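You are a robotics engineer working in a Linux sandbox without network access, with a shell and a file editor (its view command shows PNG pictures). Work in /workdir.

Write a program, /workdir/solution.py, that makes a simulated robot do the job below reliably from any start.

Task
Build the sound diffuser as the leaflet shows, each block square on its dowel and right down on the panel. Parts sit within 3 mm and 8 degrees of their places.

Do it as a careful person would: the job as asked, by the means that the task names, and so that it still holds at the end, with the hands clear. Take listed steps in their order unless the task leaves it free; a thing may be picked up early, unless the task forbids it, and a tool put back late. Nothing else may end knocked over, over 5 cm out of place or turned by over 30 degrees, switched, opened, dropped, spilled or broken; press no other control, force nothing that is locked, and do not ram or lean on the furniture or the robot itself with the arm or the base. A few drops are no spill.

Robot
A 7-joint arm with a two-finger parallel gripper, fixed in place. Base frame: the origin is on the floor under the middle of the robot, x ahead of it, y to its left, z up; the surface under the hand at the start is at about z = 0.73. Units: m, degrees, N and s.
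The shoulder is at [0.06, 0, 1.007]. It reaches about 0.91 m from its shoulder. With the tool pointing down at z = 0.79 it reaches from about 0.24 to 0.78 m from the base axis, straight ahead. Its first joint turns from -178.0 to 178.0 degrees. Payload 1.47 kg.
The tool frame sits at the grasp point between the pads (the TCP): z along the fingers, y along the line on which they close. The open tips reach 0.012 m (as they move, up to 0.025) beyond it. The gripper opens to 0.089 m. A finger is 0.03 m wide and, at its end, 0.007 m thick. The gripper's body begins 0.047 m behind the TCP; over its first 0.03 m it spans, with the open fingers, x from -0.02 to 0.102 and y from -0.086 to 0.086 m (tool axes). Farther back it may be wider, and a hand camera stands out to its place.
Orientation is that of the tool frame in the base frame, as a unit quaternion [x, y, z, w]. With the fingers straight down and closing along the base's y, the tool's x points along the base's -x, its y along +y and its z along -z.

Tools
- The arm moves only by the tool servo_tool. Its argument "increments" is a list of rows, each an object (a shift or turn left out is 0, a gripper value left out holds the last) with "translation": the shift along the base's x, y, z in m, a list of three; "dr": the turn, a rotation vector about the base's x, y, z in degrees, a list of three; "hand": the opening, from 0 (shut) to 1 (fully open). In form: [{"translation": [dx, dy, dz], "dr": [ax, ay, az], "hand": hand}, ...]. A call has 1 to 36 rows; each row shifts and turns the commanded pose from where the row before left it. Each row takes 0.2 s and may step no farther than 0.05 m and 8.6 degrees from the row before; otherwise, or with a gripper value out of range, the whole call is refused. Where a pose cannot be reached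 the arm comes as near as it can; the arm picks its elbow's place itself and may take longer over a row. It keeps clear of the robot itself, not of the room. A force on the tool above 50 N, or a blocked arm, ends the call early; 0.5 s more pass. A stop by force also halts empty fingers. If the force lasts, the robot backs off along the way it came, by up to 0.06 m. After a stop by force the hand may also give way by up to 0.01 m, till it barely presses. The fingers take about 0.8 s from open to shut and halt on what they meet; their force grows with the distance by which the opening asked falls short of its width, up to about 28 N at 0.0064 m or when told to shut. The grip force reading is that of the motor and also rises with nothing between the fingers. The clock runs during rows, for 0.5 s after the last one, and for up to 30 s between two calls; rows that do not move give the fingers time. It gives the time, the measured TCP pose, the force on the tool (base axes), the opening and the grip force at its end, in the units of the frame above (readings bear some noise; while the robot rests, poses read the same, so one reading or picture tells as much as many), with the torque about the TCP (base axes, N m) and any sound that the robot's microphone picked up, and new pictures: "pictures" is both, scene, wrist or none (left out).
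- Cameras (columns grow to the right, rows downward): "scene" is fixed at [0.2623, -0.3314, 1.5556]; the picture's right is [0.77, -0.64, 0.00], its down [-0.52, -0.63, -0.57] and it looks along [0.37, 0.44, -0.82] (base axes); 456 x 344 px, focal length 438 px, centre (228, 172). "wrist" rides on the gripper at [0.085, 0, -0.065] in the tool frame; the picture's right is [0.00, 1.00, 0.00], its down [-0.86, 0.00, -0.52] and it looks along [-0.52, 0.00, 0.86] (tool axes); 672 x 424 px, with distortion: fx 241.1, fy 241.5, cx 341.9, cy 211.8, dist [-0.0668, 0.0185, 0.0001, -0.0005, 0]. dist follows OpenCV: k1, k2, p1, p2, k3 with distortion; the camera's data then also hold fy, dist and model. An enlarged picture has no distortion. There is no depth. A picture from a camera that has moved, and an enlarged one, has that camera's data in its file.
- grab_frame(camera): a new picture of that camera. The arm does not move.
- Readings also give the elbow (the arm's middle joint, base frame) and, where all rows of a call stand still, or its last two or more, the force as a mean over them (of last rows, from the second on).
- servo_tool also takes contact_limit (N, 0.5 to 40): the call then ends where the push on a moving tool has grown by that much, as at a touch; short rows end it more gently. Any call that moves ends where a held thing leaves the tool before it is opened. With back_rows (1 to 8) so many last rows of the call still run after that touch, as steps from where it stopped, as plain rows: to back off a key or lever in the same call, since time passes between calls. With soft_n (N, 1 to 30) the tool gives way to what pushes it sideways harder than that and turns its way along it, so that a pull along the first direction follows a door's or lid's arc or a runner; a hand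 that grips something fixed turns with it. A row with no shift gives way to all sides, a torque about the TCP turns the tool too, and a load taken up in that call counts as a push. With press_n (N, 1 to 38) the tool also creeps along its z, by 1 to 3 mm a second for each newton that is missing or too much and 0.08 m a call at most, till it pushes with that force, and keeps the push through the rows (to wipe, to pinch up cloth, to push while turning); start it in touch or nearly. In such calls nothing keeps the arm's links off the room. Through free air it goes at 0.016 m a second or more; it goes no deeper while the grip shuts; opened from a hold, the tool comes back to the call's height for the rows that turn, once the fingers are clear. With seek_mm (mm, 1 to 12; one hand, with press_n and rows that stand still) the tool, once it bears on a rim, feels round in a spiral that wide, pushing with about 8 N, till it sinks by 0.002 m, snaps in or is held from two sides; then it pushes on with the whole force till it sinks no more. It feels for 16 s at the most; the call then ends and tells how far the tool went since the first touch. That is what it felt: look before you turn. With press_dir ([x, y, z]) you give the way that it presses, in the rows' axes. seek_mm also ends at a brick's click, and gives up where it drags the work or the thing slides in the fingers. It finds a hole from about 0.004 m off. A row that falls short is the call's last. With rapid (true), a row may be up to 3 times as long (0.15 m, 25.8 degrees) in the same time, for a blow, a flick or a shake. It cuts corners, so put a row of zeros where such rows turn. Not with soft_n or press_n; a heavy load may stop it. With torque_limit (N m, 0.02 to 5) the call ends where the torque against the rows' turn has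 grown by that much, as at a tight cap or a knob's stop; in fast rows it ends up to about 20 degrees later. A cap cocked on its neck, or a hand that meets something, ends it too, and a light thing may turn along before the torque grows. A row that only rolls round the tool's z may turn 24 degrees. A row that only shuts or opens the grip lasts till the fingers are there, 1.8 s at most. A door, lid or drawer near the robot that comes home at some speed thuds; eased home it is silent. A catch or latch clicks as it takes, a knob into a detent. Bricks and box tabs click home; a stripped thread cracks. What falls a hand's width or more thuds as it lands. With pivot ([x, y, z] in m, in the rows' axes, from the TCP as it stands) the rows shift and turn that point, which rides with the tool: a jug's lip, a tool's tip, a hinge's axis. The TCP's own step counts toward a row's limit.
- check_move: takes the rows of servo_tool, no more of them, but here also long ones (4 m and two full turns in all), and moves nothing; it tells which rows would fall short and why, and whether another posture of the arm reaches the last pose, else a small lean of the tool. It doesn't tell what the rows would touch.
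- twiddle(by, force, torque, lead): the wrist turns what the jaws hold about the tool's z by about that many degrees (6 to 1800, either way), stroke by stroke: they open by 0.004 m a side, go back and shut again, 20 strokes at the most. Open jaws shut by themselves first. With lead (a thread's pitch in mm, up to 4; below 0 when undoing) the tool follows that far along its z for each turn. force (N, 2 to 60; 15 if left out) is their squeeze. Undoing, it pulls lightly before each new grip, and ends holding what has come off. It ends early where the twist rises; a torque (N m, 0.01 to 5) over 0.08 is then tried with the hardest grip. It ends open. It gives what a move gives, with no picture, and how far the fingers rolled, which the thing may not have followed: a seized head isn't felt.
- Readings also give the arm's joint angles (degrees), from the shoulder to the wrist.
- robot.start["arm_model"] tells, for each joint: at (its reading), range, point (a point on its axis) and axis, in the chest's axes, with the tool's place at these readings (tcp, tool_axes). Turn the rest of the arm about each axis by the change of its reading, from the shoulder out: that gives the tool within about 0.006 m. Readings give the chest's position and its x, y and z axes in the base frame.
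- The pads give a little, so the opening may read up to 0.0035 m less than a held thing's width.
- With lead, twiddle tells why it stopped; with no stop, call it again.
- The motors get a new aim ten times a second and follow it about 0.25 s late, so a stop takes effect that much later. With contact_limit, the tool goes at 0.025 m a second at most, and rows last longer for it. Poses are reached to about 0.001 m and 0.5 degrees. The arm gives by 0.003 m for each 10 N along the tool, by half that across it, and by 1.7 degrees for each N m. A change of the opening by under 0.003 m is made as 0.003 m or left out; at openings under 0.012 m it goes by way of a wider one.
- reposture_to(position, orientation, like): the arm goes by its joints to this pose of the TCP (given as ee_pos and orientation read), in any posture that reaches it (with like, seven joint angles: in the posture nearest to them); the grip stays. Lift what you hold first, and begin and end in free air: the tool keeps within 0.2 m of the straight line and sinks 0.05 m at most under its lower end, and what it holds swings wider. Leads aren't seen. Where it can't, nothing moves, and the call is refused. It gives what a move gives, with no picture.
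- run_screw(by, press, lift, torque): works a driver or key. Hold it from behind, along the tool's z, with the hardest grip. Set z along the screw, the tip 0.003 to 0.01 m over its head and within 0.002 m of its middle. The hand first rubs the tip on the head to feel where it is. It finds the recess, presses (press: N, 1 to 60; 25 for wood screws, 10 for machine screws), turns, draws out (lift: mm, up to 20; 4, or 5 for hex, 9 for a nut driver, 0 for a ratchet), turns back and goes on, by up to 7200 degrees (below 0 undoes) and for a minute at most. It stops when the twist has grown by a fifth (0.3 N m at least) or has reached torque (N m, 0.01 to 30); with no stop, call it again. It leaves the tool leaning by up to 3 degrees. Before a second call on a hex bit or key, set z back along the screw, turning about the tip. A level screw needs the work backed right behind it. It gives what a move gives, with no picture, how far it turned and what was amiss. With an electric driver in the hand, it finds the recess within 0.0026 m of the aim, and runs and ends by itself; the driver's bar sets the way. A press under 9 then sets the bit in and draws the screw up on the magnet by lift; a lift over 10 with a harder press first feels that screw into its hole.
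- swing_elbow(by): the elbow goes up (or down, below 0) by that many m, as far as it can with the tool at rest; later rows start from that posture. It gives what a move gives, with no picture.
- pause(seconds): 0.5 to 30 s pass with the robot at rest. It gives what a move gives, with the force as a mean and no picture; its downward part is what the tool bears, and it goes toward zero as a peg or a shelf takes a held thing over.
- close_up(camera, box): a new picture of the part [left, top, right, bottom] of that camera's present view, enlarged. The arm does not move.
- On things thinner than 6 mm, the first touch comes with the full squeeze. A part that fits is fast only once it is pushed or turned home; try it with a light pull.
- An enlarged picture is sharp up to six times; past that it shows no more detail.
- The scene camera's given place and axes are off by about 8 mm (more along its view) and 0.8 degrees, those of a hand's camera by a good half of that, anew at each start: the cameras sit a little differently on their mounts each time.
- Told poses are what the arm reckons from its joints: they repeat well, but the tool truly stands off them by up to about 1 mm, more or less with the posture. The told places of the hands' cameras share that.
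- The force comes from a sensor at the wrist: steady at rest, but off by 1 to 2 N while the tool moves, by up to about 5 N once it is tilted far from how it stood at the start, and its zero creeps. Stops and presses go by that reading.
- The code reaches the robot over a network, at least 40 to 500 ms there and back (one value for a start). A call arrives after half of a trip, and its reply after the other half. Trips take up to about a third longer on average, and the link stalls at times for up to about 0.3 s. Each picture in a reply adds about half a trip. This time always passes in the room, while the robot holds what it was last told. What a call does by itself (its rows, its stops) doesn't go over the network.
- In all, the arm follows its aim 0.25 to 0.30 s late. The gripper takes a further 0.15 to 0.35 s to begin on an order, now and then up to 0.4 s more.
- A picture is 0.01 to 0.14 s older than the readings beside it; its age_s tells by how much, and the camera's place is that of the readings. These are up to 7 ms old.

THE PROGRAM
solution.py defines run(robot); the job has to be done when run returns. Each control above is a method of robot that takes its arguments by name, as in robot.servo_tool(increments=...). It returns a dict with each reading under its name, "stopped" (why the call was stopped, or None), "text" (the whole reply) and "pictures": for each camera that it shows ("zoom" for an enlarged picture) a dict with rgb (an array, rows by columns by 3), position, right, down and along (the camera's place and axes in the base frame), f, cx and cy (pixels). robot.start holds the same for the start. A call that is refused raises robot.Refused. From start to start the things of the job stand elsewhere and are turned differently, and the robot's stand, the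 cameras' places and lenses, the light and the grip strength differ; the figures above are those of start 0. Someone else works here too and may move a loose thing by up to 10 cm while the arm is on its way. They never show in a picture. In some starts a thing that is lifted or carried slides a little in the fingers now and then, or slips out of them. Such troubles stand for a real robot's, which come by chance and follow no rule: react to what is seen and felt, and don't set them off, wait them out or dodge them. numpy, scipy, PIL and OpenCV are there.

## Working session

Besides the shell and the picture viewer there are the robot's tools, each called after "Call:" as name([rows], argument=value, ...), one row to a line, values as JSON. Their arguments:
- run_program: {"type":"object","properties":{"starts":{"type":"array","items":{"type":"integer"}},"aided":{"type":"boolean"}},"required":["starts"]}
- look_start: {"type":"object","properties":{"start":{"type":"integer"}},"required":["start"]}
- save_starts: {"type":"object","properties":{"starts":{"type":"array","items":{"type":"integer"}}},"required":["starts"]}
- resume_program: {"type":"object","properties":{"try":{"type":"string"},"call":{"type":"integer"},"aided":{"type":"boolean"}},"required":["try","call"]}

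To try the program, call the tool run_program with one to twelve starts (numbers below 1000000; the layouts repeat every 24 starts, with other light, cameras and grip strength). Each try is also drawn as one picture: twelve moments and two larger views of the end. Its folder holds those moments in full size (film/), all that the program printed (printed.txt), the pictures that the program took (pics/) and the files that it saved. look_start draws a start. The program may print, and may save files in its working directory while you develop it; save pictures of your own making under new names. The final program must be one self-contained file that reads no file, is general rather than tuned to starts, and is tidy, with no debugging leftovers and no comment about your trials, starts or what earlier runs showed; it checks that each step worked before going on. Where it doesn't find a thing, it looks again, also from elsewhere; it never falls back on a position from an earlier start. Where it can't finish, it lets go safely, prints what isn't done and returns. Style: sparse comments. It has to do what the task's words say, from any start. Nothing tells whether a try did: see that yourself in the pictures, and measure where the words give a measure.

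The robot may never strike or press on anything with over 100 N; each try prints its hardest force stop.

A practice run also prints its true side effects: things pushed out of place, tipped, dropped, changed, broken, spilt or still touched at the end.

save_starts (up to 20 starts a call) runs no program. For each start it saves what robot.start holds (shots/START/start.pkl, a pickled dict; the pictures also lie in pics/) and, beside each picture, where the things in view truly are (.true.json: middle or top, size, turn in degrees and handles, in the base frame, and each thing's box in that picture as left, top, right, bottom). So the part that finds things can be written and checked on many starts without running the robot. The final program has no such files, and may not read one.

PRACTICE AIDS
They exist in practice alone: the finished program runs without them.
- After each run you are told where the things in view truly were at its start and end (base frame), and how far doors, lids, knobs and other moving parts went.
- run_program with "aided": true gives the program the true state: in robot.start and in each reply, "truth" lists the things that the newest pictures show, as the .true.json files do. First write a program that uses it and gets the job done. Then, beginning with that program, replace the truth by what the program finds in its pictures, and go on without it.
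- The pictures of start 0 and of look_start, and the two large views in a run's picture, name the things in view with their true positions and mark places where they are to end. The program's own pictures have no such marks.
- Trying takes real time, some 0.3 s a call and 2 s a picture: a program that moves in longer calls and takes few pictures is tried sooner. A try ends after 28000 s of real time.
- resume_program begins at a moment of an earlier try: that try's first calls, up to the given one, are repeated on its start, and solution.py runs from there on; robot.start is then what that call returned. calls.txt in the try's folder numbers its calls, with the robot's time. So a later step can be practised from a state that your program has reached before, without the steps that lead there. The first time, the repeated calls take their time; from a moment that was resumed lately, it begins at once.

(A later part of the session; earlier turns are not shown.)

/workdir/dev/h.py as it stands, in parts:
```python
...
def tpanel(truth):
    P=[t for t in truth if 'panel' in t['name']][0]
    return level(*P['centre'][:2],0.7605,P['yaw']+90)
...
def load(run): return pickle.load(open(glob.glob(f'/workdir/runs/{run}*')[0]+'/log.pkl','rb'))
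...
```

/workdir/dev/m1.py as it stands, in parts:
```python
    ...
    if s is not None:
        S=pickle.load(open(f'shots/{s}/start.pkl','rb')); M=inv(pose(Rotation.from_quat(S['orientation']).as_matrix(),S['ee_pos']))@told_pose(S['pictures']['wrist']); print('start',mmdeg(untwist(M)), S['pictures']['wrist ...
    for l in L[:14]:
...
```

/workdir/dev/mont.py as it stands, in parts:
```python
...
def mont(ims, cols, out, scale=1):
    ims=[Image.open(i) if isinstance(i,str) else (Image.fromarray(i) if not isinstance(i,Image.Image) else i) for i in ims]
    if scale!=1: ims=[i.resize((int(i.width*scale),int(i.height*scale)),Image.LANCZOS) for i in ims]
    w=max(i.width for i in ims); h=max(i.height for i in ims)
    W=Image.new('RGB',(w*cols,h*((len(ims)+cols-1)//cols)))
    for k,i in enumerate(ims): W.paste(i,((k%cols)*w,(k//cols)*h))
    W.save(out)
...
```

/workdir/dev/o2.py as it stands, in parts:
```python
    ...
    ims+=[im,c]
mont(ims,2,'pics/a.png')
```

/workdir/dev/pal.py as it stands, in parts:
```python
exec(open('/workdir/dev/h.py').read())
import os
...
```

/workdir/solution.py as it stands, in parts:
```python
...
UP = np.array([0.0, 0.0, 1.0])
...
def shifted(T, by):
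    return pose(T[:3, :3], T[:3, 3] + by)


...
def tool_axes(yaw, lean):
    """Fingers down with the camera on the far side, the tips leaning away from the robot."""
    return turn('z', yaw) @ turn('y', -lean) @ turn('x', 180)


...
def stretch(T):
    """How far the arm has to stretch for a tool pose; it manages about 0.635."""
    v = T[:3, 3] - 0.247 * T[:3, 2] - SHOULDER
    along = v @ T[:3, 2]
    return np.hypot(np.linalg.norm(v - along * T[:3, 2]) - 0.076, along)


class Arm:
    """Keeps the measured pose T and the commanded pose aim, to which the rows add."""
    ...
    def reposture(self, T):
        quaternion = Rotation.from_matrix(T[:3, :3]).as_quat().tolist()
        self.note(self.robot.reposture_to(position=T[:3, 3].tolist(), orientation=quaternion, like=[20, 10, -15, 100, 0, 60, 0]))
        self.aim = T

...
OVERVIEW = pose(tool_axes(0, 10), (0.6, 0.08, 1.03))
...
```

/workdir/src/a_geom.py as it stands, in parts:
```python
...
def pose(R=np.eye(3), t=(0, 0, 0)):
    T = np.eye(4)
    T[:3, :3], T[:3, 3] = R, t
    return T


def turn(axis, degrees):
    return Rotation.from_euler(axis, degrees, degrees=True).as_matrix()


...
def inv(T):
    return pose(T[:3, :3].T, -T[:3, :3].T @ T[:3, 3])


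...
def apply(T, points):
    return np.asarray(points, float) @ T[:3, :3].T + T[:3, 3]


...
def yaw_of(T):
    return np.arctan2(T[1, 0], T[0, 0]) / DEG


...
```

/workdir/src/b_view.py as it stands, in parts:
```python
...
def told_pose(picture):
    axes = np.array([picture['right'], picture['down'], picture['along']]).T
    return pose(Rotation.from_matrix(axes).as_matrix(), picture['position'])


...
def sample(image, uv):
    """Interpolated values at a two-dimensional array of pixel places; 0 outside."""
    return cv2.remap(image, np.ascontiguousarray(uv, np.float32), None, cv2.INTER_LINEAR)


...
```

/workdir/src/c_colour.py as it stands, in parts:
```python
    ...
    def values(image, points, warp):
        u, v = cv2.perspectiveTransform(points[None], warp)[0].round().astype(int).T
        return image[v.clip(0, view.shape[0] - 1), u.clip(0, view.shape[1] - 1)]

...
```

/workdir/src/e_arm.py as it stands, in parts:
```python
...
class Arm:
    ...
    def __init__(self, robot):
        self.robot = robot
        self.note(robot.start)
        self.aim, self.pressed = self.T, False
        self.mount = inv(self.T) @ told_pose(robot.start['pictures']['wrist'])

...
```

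View /workdir/start0/pics/000_scene.png

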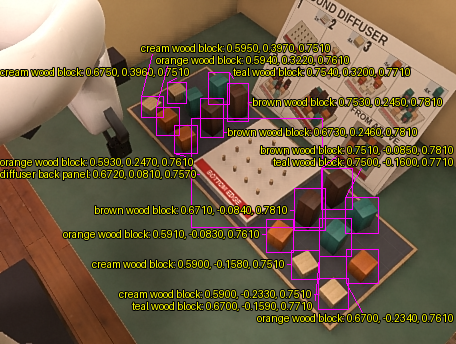

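View /workdir/start0/pics/000_wrist.png

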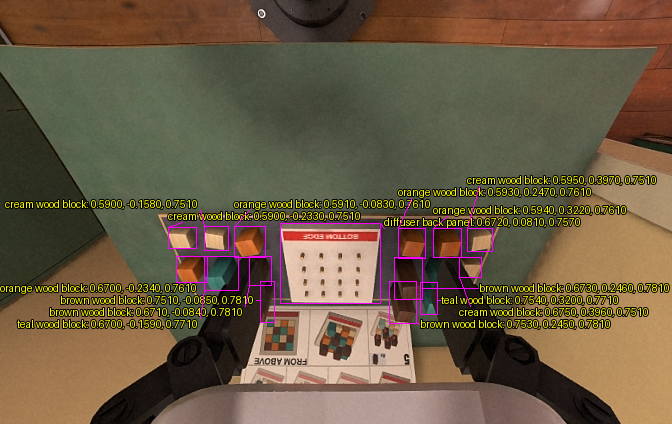

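```bash
cd /workdir; sed -n 1,90p runs/016_start0/out.txt | cut -c1-200; tail -5 runs/016_start0/calls.txt; cat runs/016_start0/printed.txt | head -30
```

```text
  [2] t4.9 move [ 600.   80. 1030.] err [ 0.3   0.    0.5  -0.25  0.02  0.21] J [28, 6, -20, 103, 0, 62, 8] F [0.3, 0.5, -0.2] w 0.0889  
  [3] picture #0 find_panel
  [4] t8.4 move [ 636.3   73.  1029. ] err [-0.05 -0.38 -0.4   0.09  0.02  0.24] J [26, 13, -20, 94, 4, 64, 4] F [0.5, 0.5, -0.1] w 0.0889  
  [5] picture #1 calibrate
    panel change [ 0.88  0.63  2.13  0.14 -0.36 -0.34] share 0.94
  [6] t11.5 move [643.7  46.2 943.4] err [-0.54  0.53 -0.52 -0.18 -0.07 -0.28] J [14, 19, -13, 100, 14, 56, -55] F [0.4, 0.1, -0.1] w 0.0889  
  [7] picture #2 calibrate
    panel change [ 1.89  0.98  0.33  0.07 -0.12  0.02] share 0.89
  [8] t14.5 move [662.1  80.1 930.5] err [-0.34  0.45 -0.11  0.11  0.11 -0.11] J [23, 30, -20, 84, 11, 68, 1] F [0.0, 0.0, -0.3] w 0.0889  
  [9] picture #3 calibrate
    panel change [-0.75 -0.47  0.05  0.07 -0.03 -0.01] share 1.0
  [10] t17.5 move [648.  109.8 949.2] err [-0.27  0.53 -0.3   0.04 -0.14  0.02] J [41, 25, -33, 93, 5, 61, 59] F [0.3, 0.7, -0.3] w 0.0889  
  [11] picture #4 calibrate
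    panel change [ 0.17  0.11 -0.12  0.07 -0.09  0.  ] share 0.96
  [12] t20.5 move [595.8  80.  937.3] err [ 0.13  0.29 -0.57  0.11 -0.15  0.02] J [38, 3, -29, 127, -4, 28, 12] F [1.0, 0.8, -0.5] w 0.0889  
  [13] picture #5 calibrate
    panel change [ 0.13  0.26 -0.16 -0.04 -0.05 -0.  ] share 1.0
  [14] t22.4 move [625.7  80.  880.3] err [-0.35  0.34 -0.09  0.   -0.1   0.  ] J [32, 20, -26, 112, 11, 41, 1] F [0.5, 0.4, -0.1] w 0.0889  
  [15] picture #6 calibrate
    panel change [-0.13  0.2   0.17  0.02 -0.07  0.02] share 0.87
  [16] t24.3 move [588.1  80.7 904.2] err [-0.59 -0.57  0.13  0.31  0.05  0.13] J [32, 17, -26, 108, 9, 57, 2] F [0.1, 0.0, -0.1] w 0.0385  
  [17] t26.3 move [588.1  80.7 819.2] err [-0.29 -0.37 -0.67 -0.15 -0.06 -0.33] J [33, 25, -26, 112, 15, 46, -1] F [0.0, -0.1, 0.0] w 0.0385  
  [18] t30.7 move [588.1  80.7 772.2] err [-0.09  0.23 13.43 -0.15 -0.06 -0.21] J [31, 29, -24, 113, 17, 41, -2] F [-0.2, -0.1, 0.6] w 0.0385 stopped in row 19: the force on the tool changed by as muc
  [19] t33.1 move [588.1  80.6 911.5] err [-0.17 -0.15 -0.08 -0.14 -0.06 -0.31] J [34, 17, -27, 107, 9, 58, 3] F [0.0, 0.0, -0.1] w 0.0385  
TOUCH 761.4846880907372 vision 760.1265590802558
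CAL [ -4.09  -0.9  -14.27  -0.28   0.07   0.06] [673.1   80.16 761.46   0.     0.    -0.36]
  [20] t35.3 move [ 673.1   20.2 1001.5] err [-0.5  -0.76  0.44 -0.07  0.2  -0.14] J [31, 7, -30, 118, 5, 21, -1] F [1.6, 1.6, -0.7] w 0.0385  
  [21] picture #7 read_leaflet
  [22] t38.2 move [ 640.6  300.1 1000.7] err [-0.11  0.29 -0.5  -0.11  0.13 -0.01] J [44, 31, -21, 74, 7, 68, 24] F [0.4, 0.3, -0.3] w 0.0889  
  [23] picture #8 survey
  [24] t40.6 move [ 661.6   80.1 1002.6] err [-0.08 -0.71 -0.62 -0.22 -0.04 -0.12] J [27, 24, -24, 84, 9, 70, 2] F [0.1, 0.3, -0.3] w 0.0889  
  [25] picture #9 survey
  [26] t43.1 move [ 661.6 -139.9 1002.6] err [-0.28  0.09 -0.52 -0.12 -0.16  0.11] J [8, 27, -29, 80, 15, 72, -22] F [0.3, 0.1, -0.3] w 0.0889  
  [27] picture #10 survey
    update 0 -> 16 gone [] new [('brown', [0.672, -0.086, 0.782]), ('brown', [0.752, -0.086, 0.782]), ('brown', [0.754, 0.245, 0.782]), ('brown', [0.674, 0.246, 0.782]), ('teal', [0.671, -0.161, 0.772
    grip cream [674.9 395.7 752. ] yaw -2.8 lean 12 depth 16.5 w 0.05 cost 2.82
  [28] t55.2 move [671.6 395.8 864.5] err [-0.04  0.99 -0.46  0.05  0.05  0.12] J [46, 54, -20, 58, 10, 60, 33] F [0.5, 0.5, -0.2] w 0.0499  
  [29] picture #11 pick
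    update 16 -> 16 gone [] new []
    grip cream [675.3 395.  752. ] yaw -3.3 lean 12 depth 16.5 w 0.05 cost 2.83
  [30] t57.6 move [672.  395.2 864. ] err [ 0.36  0.6  -1.   -0.02  0.05  0.17] J [46, 55, -20, 58, 10, 60, 34] F [0.6, 0.6, -0.3] w 0.0499  
  [31] t62.2 move [672.  395.2 774.7] err [-0.04  0.6  -0.57 -0.02  0.05  0.17] J [45, 61, -18, 61, 11, 51, 34] F [0.6, 0.5, -0.3] w 0.0499  CL
  [32] jaws 0 0.0381 27.6 [0.6, 0.5, -0.4]
PLACE (1, 1)
  [33] t66.3 move [672.  395.2 867.2] err [ 0.16  0.1  -0.32 -0.02  0.05  0.17] J [45, 54, -19, 58, 9, 61, 34] F [0.5, 0.4, -0.5] w 0.0381  
  [34] t68.9 move [701.6  99.7 867.2] err [-0.63  0.37 -0.42 -0.07 -0.11 -0.11] J [27, 34, -21, 93, 13, 44, 2] F [0.6, 0.6, -0.4] w 0.0381  
  [35] picture #12 measure_hold
    hold change [ 0.2  -0.48 -0.7   0.01  0.08  0.  ] share 0.9390243902439024
  [36] t72.0 move [701.4 100.2 819.9] err [-0.    0.79 -0.6  -0.05 -0.04 -0.11] J [26, 38, -19, 95, 15, 38, 1] F [0.5, 0.6, -0.5] w 0.0381  CL
  [39] picture #13 measure_hold
    hold change [-0.04 -0.1   0.43  0.01 -0.03  0.02] share 0.9390243902439024
  [40] picture #14 measure_panel
    panel change [-0.17 -0.15  0.56 -0.   -0.01 -0.  ] share 0.98
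  [41] t75.9 move [701.3 100.2 817. ] err [ 0.53  0.83  0.06 -0.04 -0.16 -0.08] J [26, 38, -19, 95, 15, 38, 1] F [0.4, 0.6, -0.6] w 0.0381  
  [42] t81.0 move [701.3 100.2 797. ] err [ 0.13  0.23 -0.64 -0.04 -0.05 -0.08] J [26, 40, -20, 95, 17, 35, 0] F [0.6, 0.5, 0.1] w 0.0381 stopped in row 22: the force on the tool changed by as much as
  [43] press [0.1  0.01 0.13] [ 0.2  0.  -0.1] [-0.5, 0.3, 5.7] 
    INSERT True [ 0.33  0.23 -0.74]
  [44] jaws 0.046 0.046 0.0 [0.5, 0.5, -0.3]
  [45] t88.5 move [701.6 100.4 836.3] err [-2.3   0.   -5.3   0.01  0.   -0.11] J [27, 37, -21, 95, 16, 39, 0] F [0.6, 0.4, -0.6] w 0.0464  
PLACED (1, 1) cream cpu 15.3
    grip cream [595.6 395.6 752. ] yaw 10.4 lean 4 depth 16.5 w 0.06 cost 1.83
  [46] t90.0 move [699.3 100.4 855.8] err [ 0.7  -0.1   0.1  -0.01 -0.    0.11] J [27, 35, -21, 94, 14, 42, 1] F [0.6, 0.3, -0.4] w 0.0464  
  [47] t92.5 move [594.5 395.4 864.5] err [ 0.32  0.4   0.24 -0.16  0.3   0.07] J [48, 43, -16, 75, 10, 61, 21] F [0.1, 0.0, -0.3] w 0.0605  
  [48] picture #15 pick
    update 15 -> 15 gone [] new []
    refine orange [0.59 0.32 0.76] [-5.46 -2.54 -0.   -0.    0.    5.86] 0.4909090909090909
    grip cream [595.4 395.6 752. ] yaw 10.6 lean 4 depth 16.5 w 0.06 cost 1.84
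  [49] t94.3 move [594.3 395.4 864.7] err [ 0.61  0.45  0.1  -0.16  0.3  -0.13] J [48, 43, -16, 75, 10, 61, 21] F [0.1, 0.1, -0.4] w 0.0601  
  [50] t99.0 move [594.3 395.4 773.1] err [ 0.31  0.25 -0.56 -0.16  0.3  -0.13] J [47, 50, -14, 78, 11, 50, 21] F [0.2, 0.3, -0.1] w 0.0601  CL
  [51] jaws 0 0.0381 28.3 [0.1, 0.2, 0.1]
PLACE (2, 3)
  [52] t102.7 move [594.3 395.4 865.9] err [ 0.11 -0.05 -0.1  -0.05  0.31 -0.13] J [47, 42, -14, 75, 9, 61, 22] F [0.2, 0.2, -0.6] w 0.0381  
  [53] t105.7 move [664.   20.8 865.9] err [ 0.16 -1.01  0.1  -0.11 -0.1   0.24] J [20, 30, -22, 96, 14, 52, -7] F [0.4, 0.1, -0.4] w 0.0381  
  [54] picture #16 measure_hold
    hold change [-0.11 -0.39 -0.24  0.05 -0.14  0.05] share 0.975609756097561
  [55] t108.9 move [664.2  21.2 818. ] err [-0.   -0.52 -0.44 -0.05 -0.12 -0.05] J [21, 35, -22, 98, 17, 47, -8] F [0.3, 0.1, -0.2] w 0.0381  CL
  [58] picture #17 measure_hold
    hold change [ 0.52 -0.38  0.77  0.06  1.27  0.07] share 0.9634146341463414
  [59] picture #18 measure_panel
    panel change [ 0.02  0.    0.21  0.02 -0.03  0.01] share 1.0
  [60] t112.8 move [663.2  21.6 814.4] err [ 0.05 -0.22 -0.03 -0.24  0.03 -0.  ] J [22, 35, -22, 99, 17, 44, -8] F [0.4, 0.1, -0.4] w 0.0381  
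  [61] t117.8 move [663.2  21.6 794.4] err [ 0.35 -0.42  0.77 -0.24  0.03 -0.  ] J [21, 37, -22, 100, 18, 42, -9] F [0.4, 0.0, 2.0] w 0.0381  CL
  [62] press [ 0.01  0.69 -0.12] [ 0.3  0.1 -0.2] [1.4, -0.1, 4.5] 
    INSERT True [ 0.65 -0.32  0.57]
  [63] jaws 0.046 0.046 0.1 [0.3, -0.2, -0.2]
  [64] t125.2 move [663.9  21.3 835. ] err [-0.6  -0.2  -3.9   0.    0.23 -0.  ] J [21, 34, -22, 98, 16, 48, -7] F [0.3, 0.1, -0.3] w 0.046  
PLACED (2, 3) cream cpu 16.5
    grip cream [ 590.5 -235.4  752. ] yaw -1.7 lean 4 depth 16.5 w 0.06 cost 1.64
  [65] t126.7 move [663.3  21.1 854.3] err [-0.7  -0.2   0.43  0.    0.   -0.  ] J [22, 31, -23, 97, 15, 51, -6] F [0.2, -0.1, 0.0] w 0.046  
  [66] t129.1 move [ 589.4 -235.4  864.5] err [-0.79  0.61  0.04  0.04 -0.13  0.49] J [0, 27, -28, 103, 18, 51, -35] F [0.3, 0.1, -0.2] w 0.0601  
341 602.1 s servo_tool
342 603.7 s servo_tool
343 605.7 s servo_tool
344 607.5 s servo_tool
345 609.1 s servo_tool
placed16
```

View /workdir/runs/016_start7/film.png

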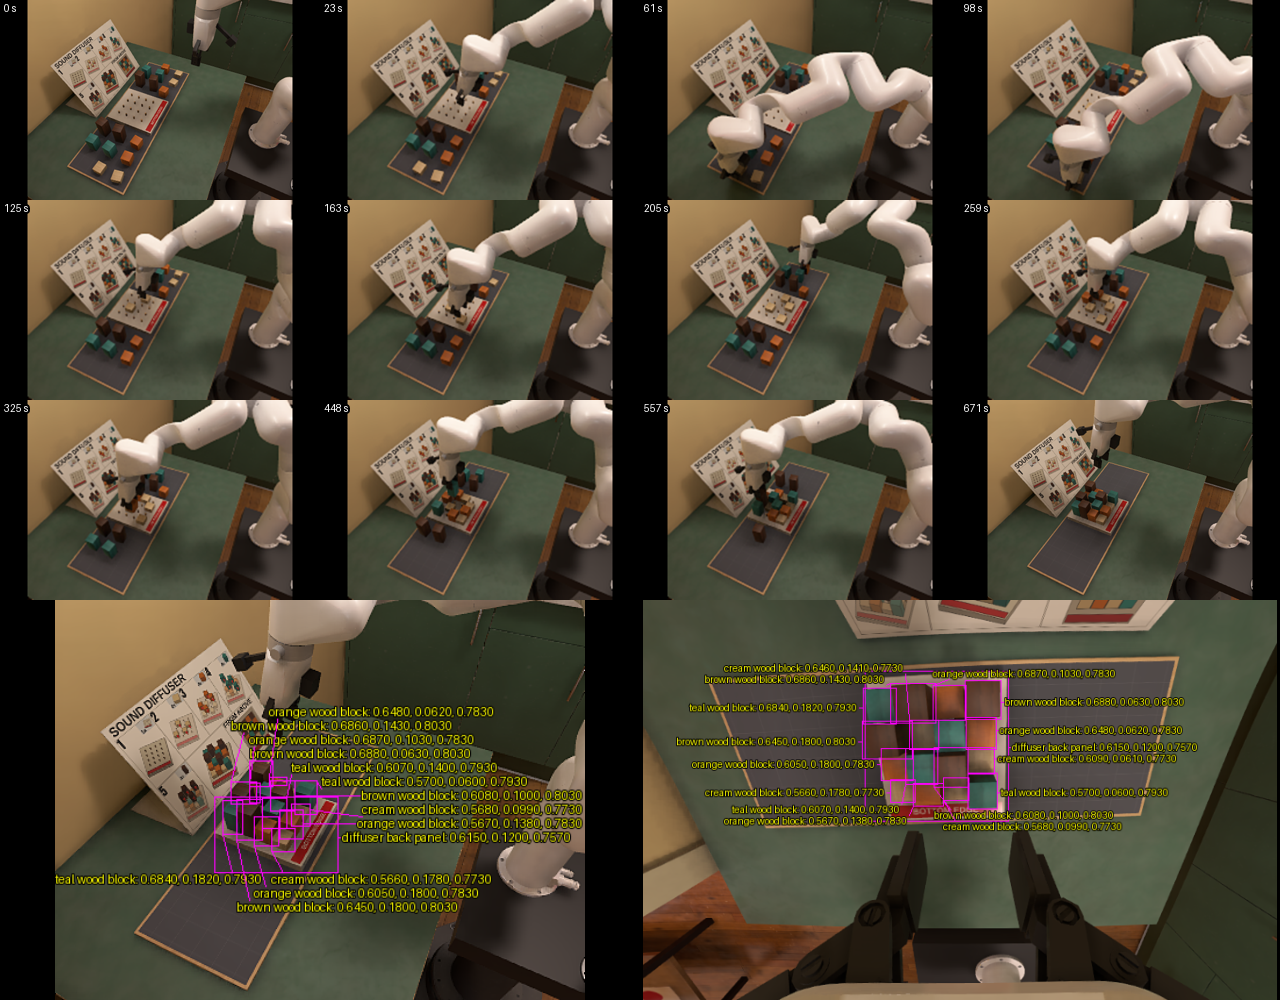

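```bash
cd /workdir; ls shots/0 shots/0/pics; cat > dev/tb.py <<'E'
exec(open('dev/h.py').read())
import json
ims=[]
for s in range(24):
    st=pickle.load(open(f'shots/{s}/start.pkl','rb')); p=st['pictures']['wrist']
    tr=json.load(open(glob.glob(f'shots/{s}/pics/*wrist.true.json')[0])); 
    tr=tr if isinstance(tr,list) else list(tr.values())[0]
    try: P=tpanel(tr)
    except Exception:
        tr=json.load(open(glob.glob(f'shots/{s}/pics/*scene.true.json')[0])); tr=tr if isinstance(tr,list) else list(tr.values())[0]; P=tpanel(tr)
    if abs(yaw_of(P))>90: P=P@pose(turn('z',180))
    c=0.005; xs,ys=np.meshgrid(np.arange(.3,-.4,-c),np.arange(.7,-.7,-c),indexing='ij')
    pts=apply(P,np.dstack([xs,ys,np.full_like(xs,-.03)]))
    T=told_pose(p); q=apply(inv(T),pts.reshape(-1,3))
    K=np.array([[p['f'],0,p['cx']],[0,p['f'],p['cy']],[0,0,1.]])
    uv=cv2.projectPoints(q,np.zeros(3),np.zeros(3),K,np.array(p.get('dist',[0]*5),float))[0].reshape(*xs.shape,2)
    im=sample(p['rgb'],uv).copy()
    for x in (-.25,): im[int((.3-x)/c),::3]=(255,0,255)
    for y in (-.5,.5): im[::3,int((.7-y)/c)]=(255,0,255)
    cv2.putText(im,f'{s} {P[0,3]:.2f} {P[1,3]:.2f} {yaw_of(P):.0f}',(2,12),0,.4,(255,255,0))
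    ims.append(im)
mont(ims,4,'pics/a.png')
E
python3 dev/tb.py; grep -h -B6 -A3 "SETBACK" runs/016*/out.txt | cut -c1-230 | head -80
```

```text
shots/0:
pics
start.pkl

shots/0/pics:
000_scene.json
000_scene.png
000_scene.true.json
000_wrist.json
000_wrist.png
000_wrist.true.json
    grip brown [617.4 -80.1 783. ] yaw 8.4 lean 4 depth 16.5 w 0.06 cost 1.82
  [306] t617.6 move [616.3 -80.3 893.9] err [-0.01 -0.01 -0.1   0.28  0.11 -0.38] J [4, 20, -14, 106, 8, 52, -22] F [0.4, -0.3, 0.8] w 0.0599  
  [307] t621.2 move [616.3 -80.3 834.1] err [ 0.59 -0.01  0.02 -0.08  0.2  -0.05] J [3, 25, -13, 109, 9, 44, -23] F [0.5, -0.3, 0.7] w 0.0599  CL
  [308] jaws 0 0.0381 27.6 [0.6, -0.2, 0.8]
PLACE (2, 2)
  [309] t625.1 move [616.3 -80.3 932.4] err [ -0.21  -0.11 -12.37  -0.08   0.2   -0.05] J [4, 18, -14, 104, 6, 56, -21] F [0.2, -0.5, 0.7] w 0.0192 stopped in row 5: the held thing left the tool; the commanded pose is now the meas
SETBACK a block slipped out of the fingers
  [310] t626.7 move [616.1 -80.4 940.5] err [ 0.3   0.2   0.21  0.12 -0.11  0.12] J [4, 16, -14, 102, 6, 59, -21] F [0.7, -0.6, 0.5] w 0.0  
  [311] t629.9 move [ 606.7  306.2 1002.3] err [ 0.5   0.33  0.4  -0.24 -0.16  0.22] J [31, 27, -1, 76, -2, 73, 30] F [0.3, -0.2, 0.9] w 0.0884  
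  [312] picture #72 survey
--
  [138] jaws 0.046 0.046 0.0 [-0.1, -0.1, 0.2]
  [139] t266.4 move [648.1  62.4 845.7] err [-1.2  -0.6  -3.5  -0.24  0.45 -0.01] J [25, 30, -21, 101, 14, 48, -5] F [-0.2, -0.1, 0.0] w 0.046  
PLACED (1, 3) orange cpu 19.2
    grip orange [337.  628.7 761.7] yaw 36.7 lean 4 depth 26.0 w 0.06 cost 1.97
  [140] t267.7 move [646.9  61.8 853.8] err [-0.8   0.2  -0.7  -0.12 -0.    0.11] J [25, 29, -22, 100, 13, 50, -4] F [0.0, -0.1, 0.1] w 0.046  
  [141] t271.9 move [336.4 628.2 864.2] err [ 30.69 -39.02  -1.87   3.29  -0.52  -5.98] J [65, 39, -3, 81, 1, 54, 32] F [-1.7, -5.6, 1.8] w 0.0601 stopped in row 18: the force on the tool passed its limit at 74 N (the readings are
SETBACK the arm met something
  [142] t273.8 move [367.1 589.2 939.2] err [ 1.   -2.2  -1.07 -1.85  0.2   0.16] J [65, 37, -3, 72, 0, 67, 32] F [0.4, -1.0, 0.0] w 0.0601  
  [143] t276.6 move [ 602.   340.1 1001. ] err [ 0.64 -1.46 -1.97 -1.17  1.1   0.41] J [42, 33, -13, 68, 4, 77, 29] F [-0.1, -0.2, 0.0] w 0.0889  
  [144] picture #35 survey
--
    grip orange [529.9 282.3 761.7] yaw -3.8 lean 4 depth 26.0 w 0.06 cost 1.24
  [153] t292.7 move [529.1 282.4 863.4] err [-1.82  0.33 -0.9  -0.95  0.25  1.58] J [37, 19, -5, 111, -2, 48, 35] F [-0.1, 0.0, -0.1] w 0.0601  
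  [154] t296.9 move [529.1 282.4 783.3] err [-1.52  0.93 -0.38 -1.05  0.25  1.12] J [38, 28, -6, 113, 0, 37, 35] F [0.1, -0.1, 0.1] w 0.0601  CL
  [155] jaws 0 0.038 20.9 [-0.2, -0.4, 0.3]
PLACE (2, 0)
  [156] t300.0 move [529.1 282.4 876. ] err [-1.02  1.33 -0.36 -0.82  0.01  1.13] J [38, 18, -7, 110, -1, 49, 35] F [0.2, 0.2, 0.2] w 0.0 stopped in row 6: the held thing left the tool; the commanded pose is now the measured one 
SETBACK a block slipped out of the fingers
  [157] t301.9 move [528.1 283.7 939.2] err [ 0.3  -0.1   0.13 -0.11  0.23  0.11] J [38, 14, -6, 104, -2, 59, 35] F [0.1, -0.2, -0.1] w 0.0  
  [158] t303.5 move [ 602.   340.1 1001. ] err [ 0.04 -0.26 -0.47  0.1  -0.16  0.23] J [37, 31, -5, 71, 0, 74, 32] F [0.1, -0.2, 0.0] w 0.0889  
  [159] picture #40 survey
--
  [224] t413.8 move [ 701.2 -116.8  872.4] err [ 0.06  0.07  0.3   0.32 -0.17 -0.01] J [-5, 38, -7, 81, 6, 58, -4] F [0.0, -0.1, 0.1] w 0.0601  
  [225] t417.2 move [ 701.2 -116.8  812.8] err [-0.44  0.17 -0.18  0.32 -0.17 -0.01] J [-6, 42, -6, 84, 6, 50, -4] F [0.0, 0.0, 0.0] w 0.0601  CL
  [226] jaws 0 0.038 21.5 [-0.1, -0.1, 0.0]
PLACE (1, 2)
  [227] t420.9 move [ 701.2 -116.8  906. ] err [-0.44  0.07  0.17  0.11  0.08 -0.02] J [-5, 36, -7, 78, 5, 63, -4] F [0.0, -0.1, -0.6] w 0.038  
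  [228] t422.4 move [647.2 101.  906. ] err [  28.05 -112.67    0.77   -0.09   -0.24   -6.2 ] J [3, 28, -5, 90, 2, 58, 2] F [0.0, -0.1, 0.1] w 0.0 stopped in row 3: the held thing left the tool; the commanded pose is now the measu
SETBACK a block slipped out of the fingers
  [229] t423.8 move [675.2 -11.7 939.2] err [ 0.    0.    0.33  0.12 -0.   -0.11] J [3, 26, -5, 87, 2, 62, 2] F [0.0, -0.1, -0.2] w 0.0  
  [230] t426.9 move [ 603.1  339.7 1001. ] err [-0.23 -0.47  0.63  0.   -0.04 -0.11] J [30, 31, 4, 70, -5, 75, 35] F [0.0, -0.2, -0.1] w 0.0884  
  [231] picture #57 surveyTraceback (most recent call last):
  File "/workdir/dev/tb.py", line 8, in <module>
    try: P=tpanel(tr)
           ~~~~~~^^^^
  File "<string>", line 7, in tpanel
TypeError: 'float' object is not iterable

During handling of the above exception, another exception occurred:

Traceback (most recent call last):
  File "/workdir/dev/tb.py", line 10, in <module>
    tr=json.load(open(glob.glob(f'shots/{s}/pics/*scene.true.json')[0])); tr=tr if isinstance(tr,list) else list(tr.values())[0]; P=tpanel(tr)
                                                                                                                                    ~~~~~~^^^^
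  File "<string>", line 7, in tpanel
TypeError: 'float' object is not iterable
```

View /workdir/pics/a.png

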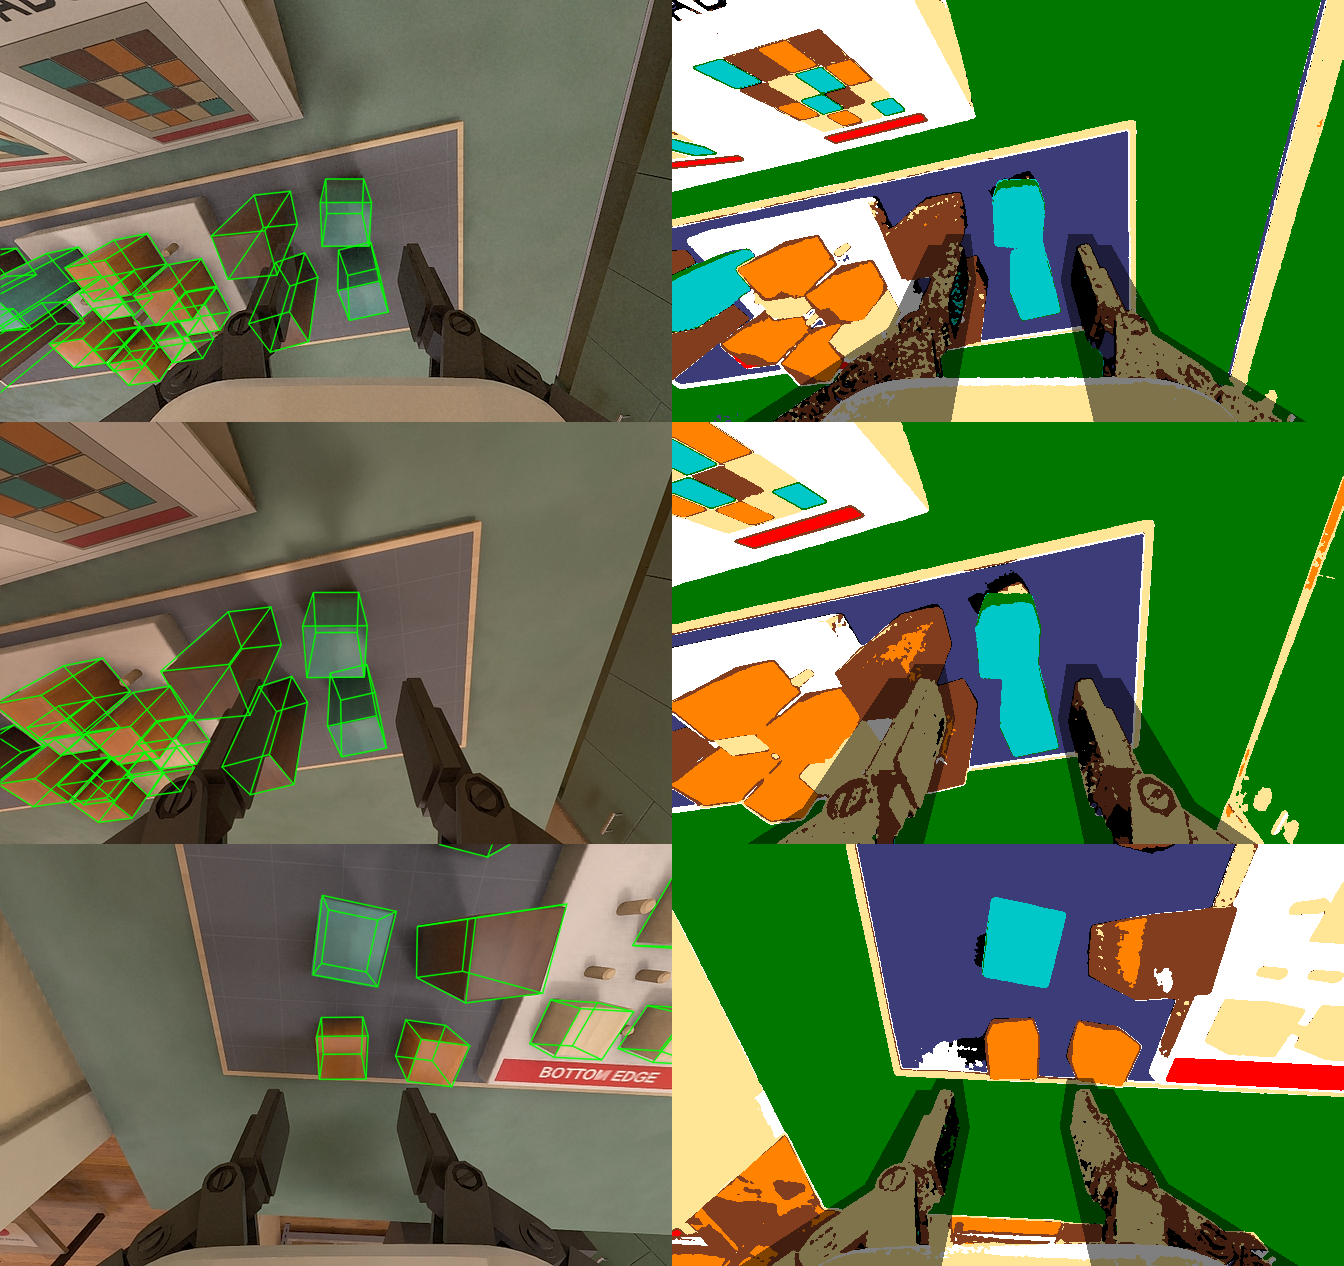

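```bash
cd /workdir; head -c 400 shots/0/pics/000_wrist.true.json; echo; sed -i 's/else list(tr.values())\[0\]/else [v for v in tr.values() if isinstance(v,list) and v and isinstance(v[0],dict)][0]/g' dev/tb.py; python3 dev/tb.py
```

```text
{"time_s": 0.0, "things": [{"name": "diffuser back panel", "centre": [0.672, 0.081, 0.757], "size": [0.2, 0.224, 0.037], "yaw": -90.0, "tilt": 0, "foot_top_z": [0.739, 0.776], "box": [280, 223, 380, 303]}, {"name": "teal wood block", "centre": [0.75, -0.16, 0.771], "size": [0.038, 0.038, 0.065], "yaw": -102.0, "tilt": 0, "foot_top_z": [0.739, 0.804]}, {"name": "brown wood block", "centre": [0.751,
```

View /workdir/pics/a.png

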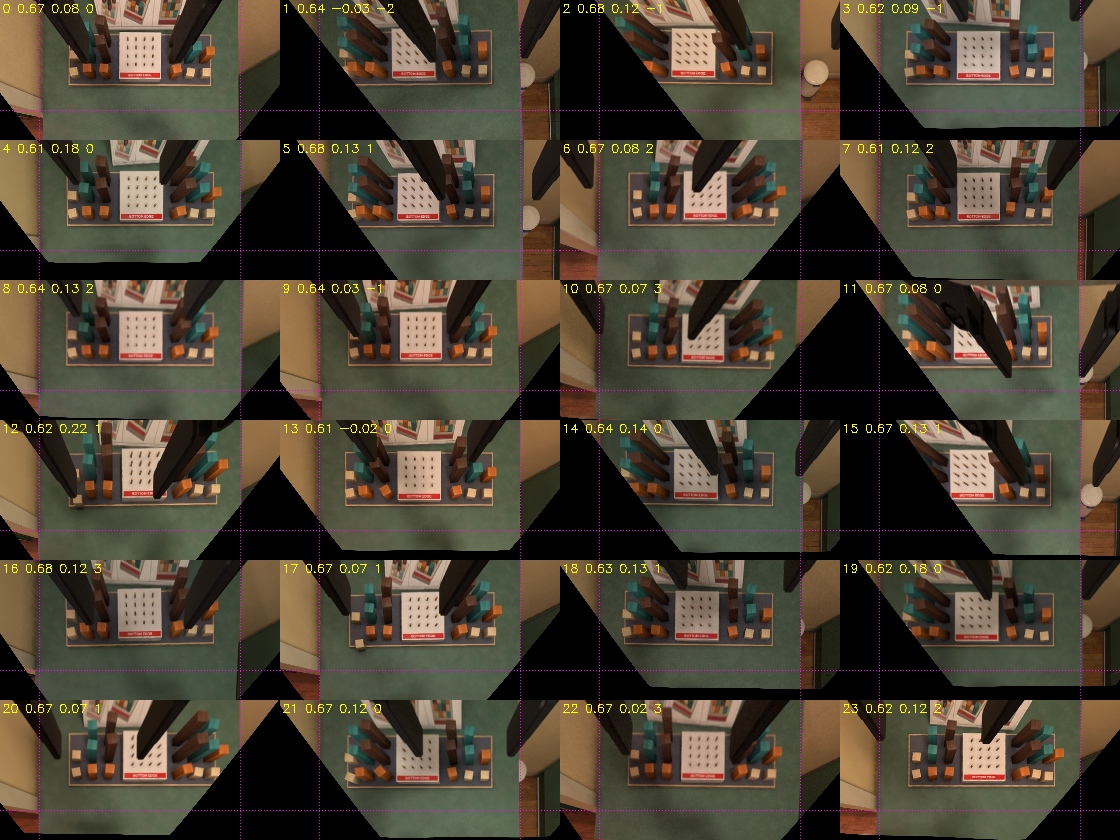

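```bash
cd /workdir; cat > dev/x_chk.py <<'E'

def run(robot):
    arm = Arm(robot); arm.reposture(OVERVIEW)
    print([(j['range']) for j in robot.start['arm_model']['joints']] if 'joints' in robot.start['arm_model'] else str(robot.start['arm_model'])[:900])
    shown = set()
    for x, y in ((0.41, 0.1), (0.48, 0.1), (0.41, -0.15), (0.55, 0.35), (0.6, -0.2), (0.7, 0.1)):
        print(x, y)
        for lean in (-32, 0, 30, 58):
            s = ''
            for yaw in range(-135, 136, 45):
                T = pose(tool_axes(yaw, lean), (x, y, 0.77)); rows = []; a = arm.aim
                for b in (shifted(T, UP * 0.13), T):
                    rows.append({'translation': (b - a)[:3, 3].tolist(), 'dr': Rotation.from_matrix(b[:3, :3] @ a[:3, :3].T).as_rotvec(degrees=True).tolist()}); a = b
                r = robot.check_move(increments=rows)
                key = r['text'][:12]
                if key not in shown and len(shown) < 4: shown.add(key); print({k: v for k, v in r.items() if k != 'pictures'})
                s += f" {r['text'][:6]}/{stretch(T):.2f}"
            print(lean, s)
E
cat src/*.py dev/x_chk.py > solution.py; python3 - <<'E'
import json
for s in (12,17):
    for t in json.load(open(f'/workdir/shots/{s}/pics/000_scene.true.json'))['things']:
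        if 'cream' in t['name'] or 'panel' in t['name']: print(s,t['name'],t['centre'],t['yaw'],t['tilt'],t['foot_top_z'])
E
```

```text
12 diffuser back panel [0.619, 0.218, 0.757] -89.0 0 [0.739, 0.776]
12 cream wood block [0.547, -0.099, 0.751] -91.0 0 [0.739, 0.764]
12 cream wood block [0.545, -0.024, 0.751] -99.0 0 [0.739, 0.764]
12 cream wood block [0.611, 0.533, 0.751] -92.0 0 [0.739, 0.764]
12 cream wood block [0.494, 0.518, 0.751] -89.0 0 [0.739, 0.764]
17 diffuser back panel [0.666, 0.07, 0.757] -89.0 0 [0.739, 0.776]
17 cream wood block [0.591, -0.246, 0.751] -91.0 0 [0.739, 0.764]
17 cream wood block [0.59, -0.171, 0.751] -99.0 0 [0.739, 0.764]
17 cream wood block [0.66, 0.385, 0.751] -92.0 0 [0.739, 0.764]
17 cream wood block [0.534, 0.366, 0.751] -82.0 0 [0.739, 0.764]
```

Call:
run_program(starts=[0], aided=true)

```text
start 0: the program ran to its end; ended at 17 s after 169 calls; force stops 0; side effects: none; picture: runs/017_start0/film.png
truly, at the start (base frame, m): diffuser back panel middle [0.672, 0.081, 0.757], turned -90.0 degrees; teal wood block middle [0.75, -0.16, 0.771], turned -102.0 degrees; brown wood block middle [0.751, -0.085, 0.781], turned -95.0 degrees; orange wood block middle [0.67, -0.234, 0.761], turned -88.0 degrees; brown wood block middle [0.671, -0.084, 0.781], turned -81.0 degrees; brown wood block middle [0.753, 0.245, 0.781], turned -99.0 degrees; cream wood block middle [0.59, -0.233, 0.751], turned -92.0 degrees; teal wood block middle [0.67, -0.159, 0.771], turned -85.0 degrees; orange wood block middle [0.591, -0.083, 0.761], turned -78.0 degrees; orange wood block middle [0.593, 0.247, 0.761], turned -96.0 degrees; teal wood block middle [0.754, 0.32, 0.771], turned -89.0 degrees; brown wood block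 middle [0.673, 0.246, 0.781], turned -82.0 degrees; cream wood block middle [0.59, -0.158, 0.751], turned -100.0 degrees; cream wood block middle [0.675, 0.396, 0.751], turned -93.0 degrees; orange wood block middle [0.594, 0.322, 0.761], turned -86.0 degrees; cream wood block middle [0.595, 0.397, 0.751], turned -79.0 degrees
truly, at the end (base frame, m): diffuser back panel middle [0.672, 0.081, 0.757], turned -90.0 degrees; teal wood block middle [0.75, -0.16, 0.771], turned -102.0 degrees; brown wood block middle [0.751, -0.085, 0.781], turned -95.0 degrees; orange wood block middle [0.67, -0.234, 0.761], turned -88.0 degrees; brown wood block middle [0.671, -0.084, 0.781], turned -81.0 degrees; brown wood block middle [0.753, 0.245, 0.781], turned -99.0 degrees; cream wood block middle [0.59, -0.233, 0.751], turned -92.0 degrees; teal wood block middle [0.67, -0.159, 0.771], turned -85.0 degrees; orange wood block middle [0.591, -0.083, 0.761], turned -78.0 degrees; orange wood block middle [0.593, 0.247, 0.761], turned -96.0 degrees; teal wood block middle [0.754, 0.32, 0.771], turned -89.0 degrees; brown wood block middle [0.673, 0.246, 0.781], turned -82.0 degrees; cream wood block middle [0.59, -0.158, 0.751], turned -100.0 degrees; cream wood block middle [0.675, 0.396, 0.751], turned -93.0 degrees; orange wood block middle [0.594, 0.322, 0.761], turned -86.0 degrees; cream wood block middle [0.595, 0.397, 0.751], turned -79.0 degrees
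e': [0.038, 0.038, 0.025], 'yaw': -92.0, 'tilt': 0, 'foot_top_z': [0.739, 0.764]}, {'name': 'teal wood block', 'centre': [0.67, -0.159, 0.771], 'size': [0.038, 0.038, 0.065], 'yaw': -85.0, 'tilt': 0, 'foot_top_z': [0.739, 0.804]}, {'name': 'orange wood block', 'centre': [0.591, -0.083, 0.761], 'size': [0.038, 0.038, 0.045], 'yaw': -78.0, 'tilt': 0, 'foot_top_z': [0.739, 0.784]}, {'name': 'orange wood block', 'centre': [0.593, 0.247, 0.761], 'size': [0.038, 0.038, 0.045], 'yaw': -96.0, 'tilt': 0, 'foot_top_z': [0.739, 0.784]}, {'name': 'teal wood block', 'centre': [0.754, 0.32, 0.771], 'size': [0.038, 0.038, 0.065], 'yaw': -89.0, 'tilt': 0, 'foot_top_z': [0.739, 0.804]}, {'name': 'brown wood block', 'centre': [0.673, 0.246, 0.781], 'size': [0.038, 0.038, 0.085], 'yaw': -82.0, 'tilt': 0, 'foot_top_z': [0.739, 0.824]}, {'name': 'cream wood block', 'centre': [0.59, -0.158, 0.751], 'size': [0.038, 0.038, 0.025], 'yaw': -100.0, 'tilt': 0, 'foot_top_z': [0.739, 0.764]}, {'name': 'cream wood block', 'centre': [0.675, 0.396, 0.751], 'size': [0.038, 0.038, 0.025], 'yaw': -93.0, 'tilt': 0, 'foot_top_z': [0.739, 0.764]}, {'name': 'orange wood block', 'centre': [0.594, 0.322, 0.761], 'size': [0.038, 0.038, 0.045], 'yaw': -86.0, 'tilt': 0, 'foot_top_z': [0.739, 0.784]}, {'name': 'cream wood block', 'centre': [0.595, 0.397, 0.751], 'size': [0.038, 0.038, 0.025], 'yaw': -79.0, 'tilt': 0, 'foot_top_z': [0.739, 0.764]}]}
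-32  every /0.41 every /0.46 every /0.56 would /0.65 would /0.67 every /0.62 every /0.52
0  every /0.53 every /0.53 every /0.53 every /0.53 every /0.53 every /0.53 every /0.53
30  would /0.66 every /0.61 every /0.52 every /0.44 every /0.42 every /0.47 every /0.56
58  would /0.77 would /0.69 every /0.54 every /0.41 every /0.39 every /0.45 every /0.61
0.6 -0.2
-32  every /0.46 every /0.56 every /0.63 every /0.63 every /0.57 every /0.47 every /0.40
0  every /0.50 every /0.50 every /0.50 every /0.50 every /0.50 every /0.50 every /0.50
30  every /0.56 every /0.47 every /0.40 every /0.40 every /0.46 every /0.56 every /0.62
58  every /0.63 every /0.47 every /0.37 every /0.37 every /0.46 every /0.62 would /0.73
0.7 0.1
-32  every /0.48 every /0.57 would /0.66 would /0.71 would /0.69 every /0.61 every /0.51
0  every /0.57 every /0.57 every /0.57 every /0.57 every /0.57 every /0.57 every /0.57
30  would /0.68 every /0.60 every /0.51 every /0.46 every /0.48 every /0.56 would /0.66
58  would /0.78 every /0.65 every /0.49 every /0.43 every /0.45 every /0.58 would /0.73
```

```bash
cd /workdir; sed -E "s/'truth': \[.*\]\}/}/" runs/017_start0/printed.txt | cut -c1-900 | head -28
```

```text
{'at': [67.27, -36.36, -34.63, 124.8, -19.73, 86.63, -140.6], 'range': [[-175.0, 175.0], [-116.0, 118.0], [-175.0, 175.0], [-3.0, 181.0], [-175.0, 175.0], [-95.0, 178.0], [-175.0, 175.0]], 'point': [[0.06, 0.0, 0.0], [0.06, 0.0, 0.0], [-0.0071, -0.1602, 0.236], [0.0338, -0.1397, 0.2616], [0.318, 0.0599, 0.3142], [0.318, 0.0599, 0.3142], [0.3767, 0.1081, 0.2171]], 'axis': [[0.0, 0.0, 1.0], [-0.9223, 0.3864, 0.0], [-0.2291, -0.5468, 0.8053], [-0.5821, 0.74, 0.3369], [0.7713, 0.6337, -0.0591], [-0.6348, 0.7727, -0.0001], [-0.0001, -0.0002, -1.0]], 'slides': [False, False, False, False, False, False,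 False], 'tcp': [0.3767, 0.1081, 0.0673], 'tool_axes': [[-1.0, -0.0001, 0.0001], [-0.0001, 1.0, -0.0002], [-0.0001, -0.0002, -1.0]]}
0.41 0.1
{'stopped': None, 'text': 'every row is in reach', 'every row is in reach': '', }
-32  every /0.20 every /0.28 every /0.37 every /0.43 every /0.42 every /0.35 every /0.25
0  every /0.29 every /0.29 every /0.29 every /0.29 every /0.29 every /0.29 every /0.29
30  every /0.41 every /0.34 every /0.25 every /0.19 every /0.20 every /0.28 every /0.37
58  every /0.51 every /0.41 every /0.26 every /0.18 every /0.18 every /0.31 every /0.45
0.48 0.1
-32  every /0.26 every /0.35 every /0.44 every /0.50 every /0.48 every /0.41 every /0.31
0  every /0.36 every /0.36 every /0.36 every /0.36 every /0.36 every /0.36 every /0.36
30  every /0.47 every /0.40 every /0.31 every /0.25 every /0.27 every /0.35 every /0.44
58  every /0.58 every /0.46 every /0.31 every /0.24 every /0.24 every /0.37 every /0.52
0.41 -0.15
-32  every /0.28 every /0.38 every /0.44 every /0.44 every /0.37 every /0.28 every /0.20
0  every /0.30 every /0.30 every /0.30 every /0.30 every /0.30 every /0.30 every /0.30
30  every /0.37 every /0.28 every /0.21 every /0.21 every /0.28 every /0.37 every /0.43
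58  every /0.44 every /0.29 every /0.19 every /0.19 every /0.30 every /0.45 every /0.54
0.55 0.35
{'stopped': None, 'text': 'would fall short: row 1 (row 1: the arm is stretched; short by 0.015 m and 2.0 degrees; another posture of the arm reaches the last pose)', 'would fall short': 'row 1 (row 1: the arm is stretched; short by 0.015 m and 2.0 degrees; another posture of the arm reaches the last pose)', }
-32  every /0.41 every /0.46 every /0.56 would /0.65 would /0.67 every /0.62 every /0.52
0  every /0.53 every /0.53 every /0.53 every /0.53 every /0.53 every /0.53 every /0.53
30  would /0.66 every /0.61 every /0.52 every /0.44 every /0.42 every /0.47 every /0.56
58  would /0.77 would /0.69 every /0.54 every /0.41 every /0.39 every /0.45 every /0.61
0.6 -0.2
-32  every /0.46 every /0.56 every /0.63 every /0.63 every /0.57 every /0.47 every /0.40
0  every /0.50 every /0.50 every /0.50 every /0.50 every /0.50 every /0.50 every /0.50
30  every /0.56 every /0.47 every /0.40 every /0.40 every /0.46 every /0.56 every /0.62
58  every /0.63 every /0.47 every /0.37 every /0.37 every /0.46 every /0.62 would /0.73
```

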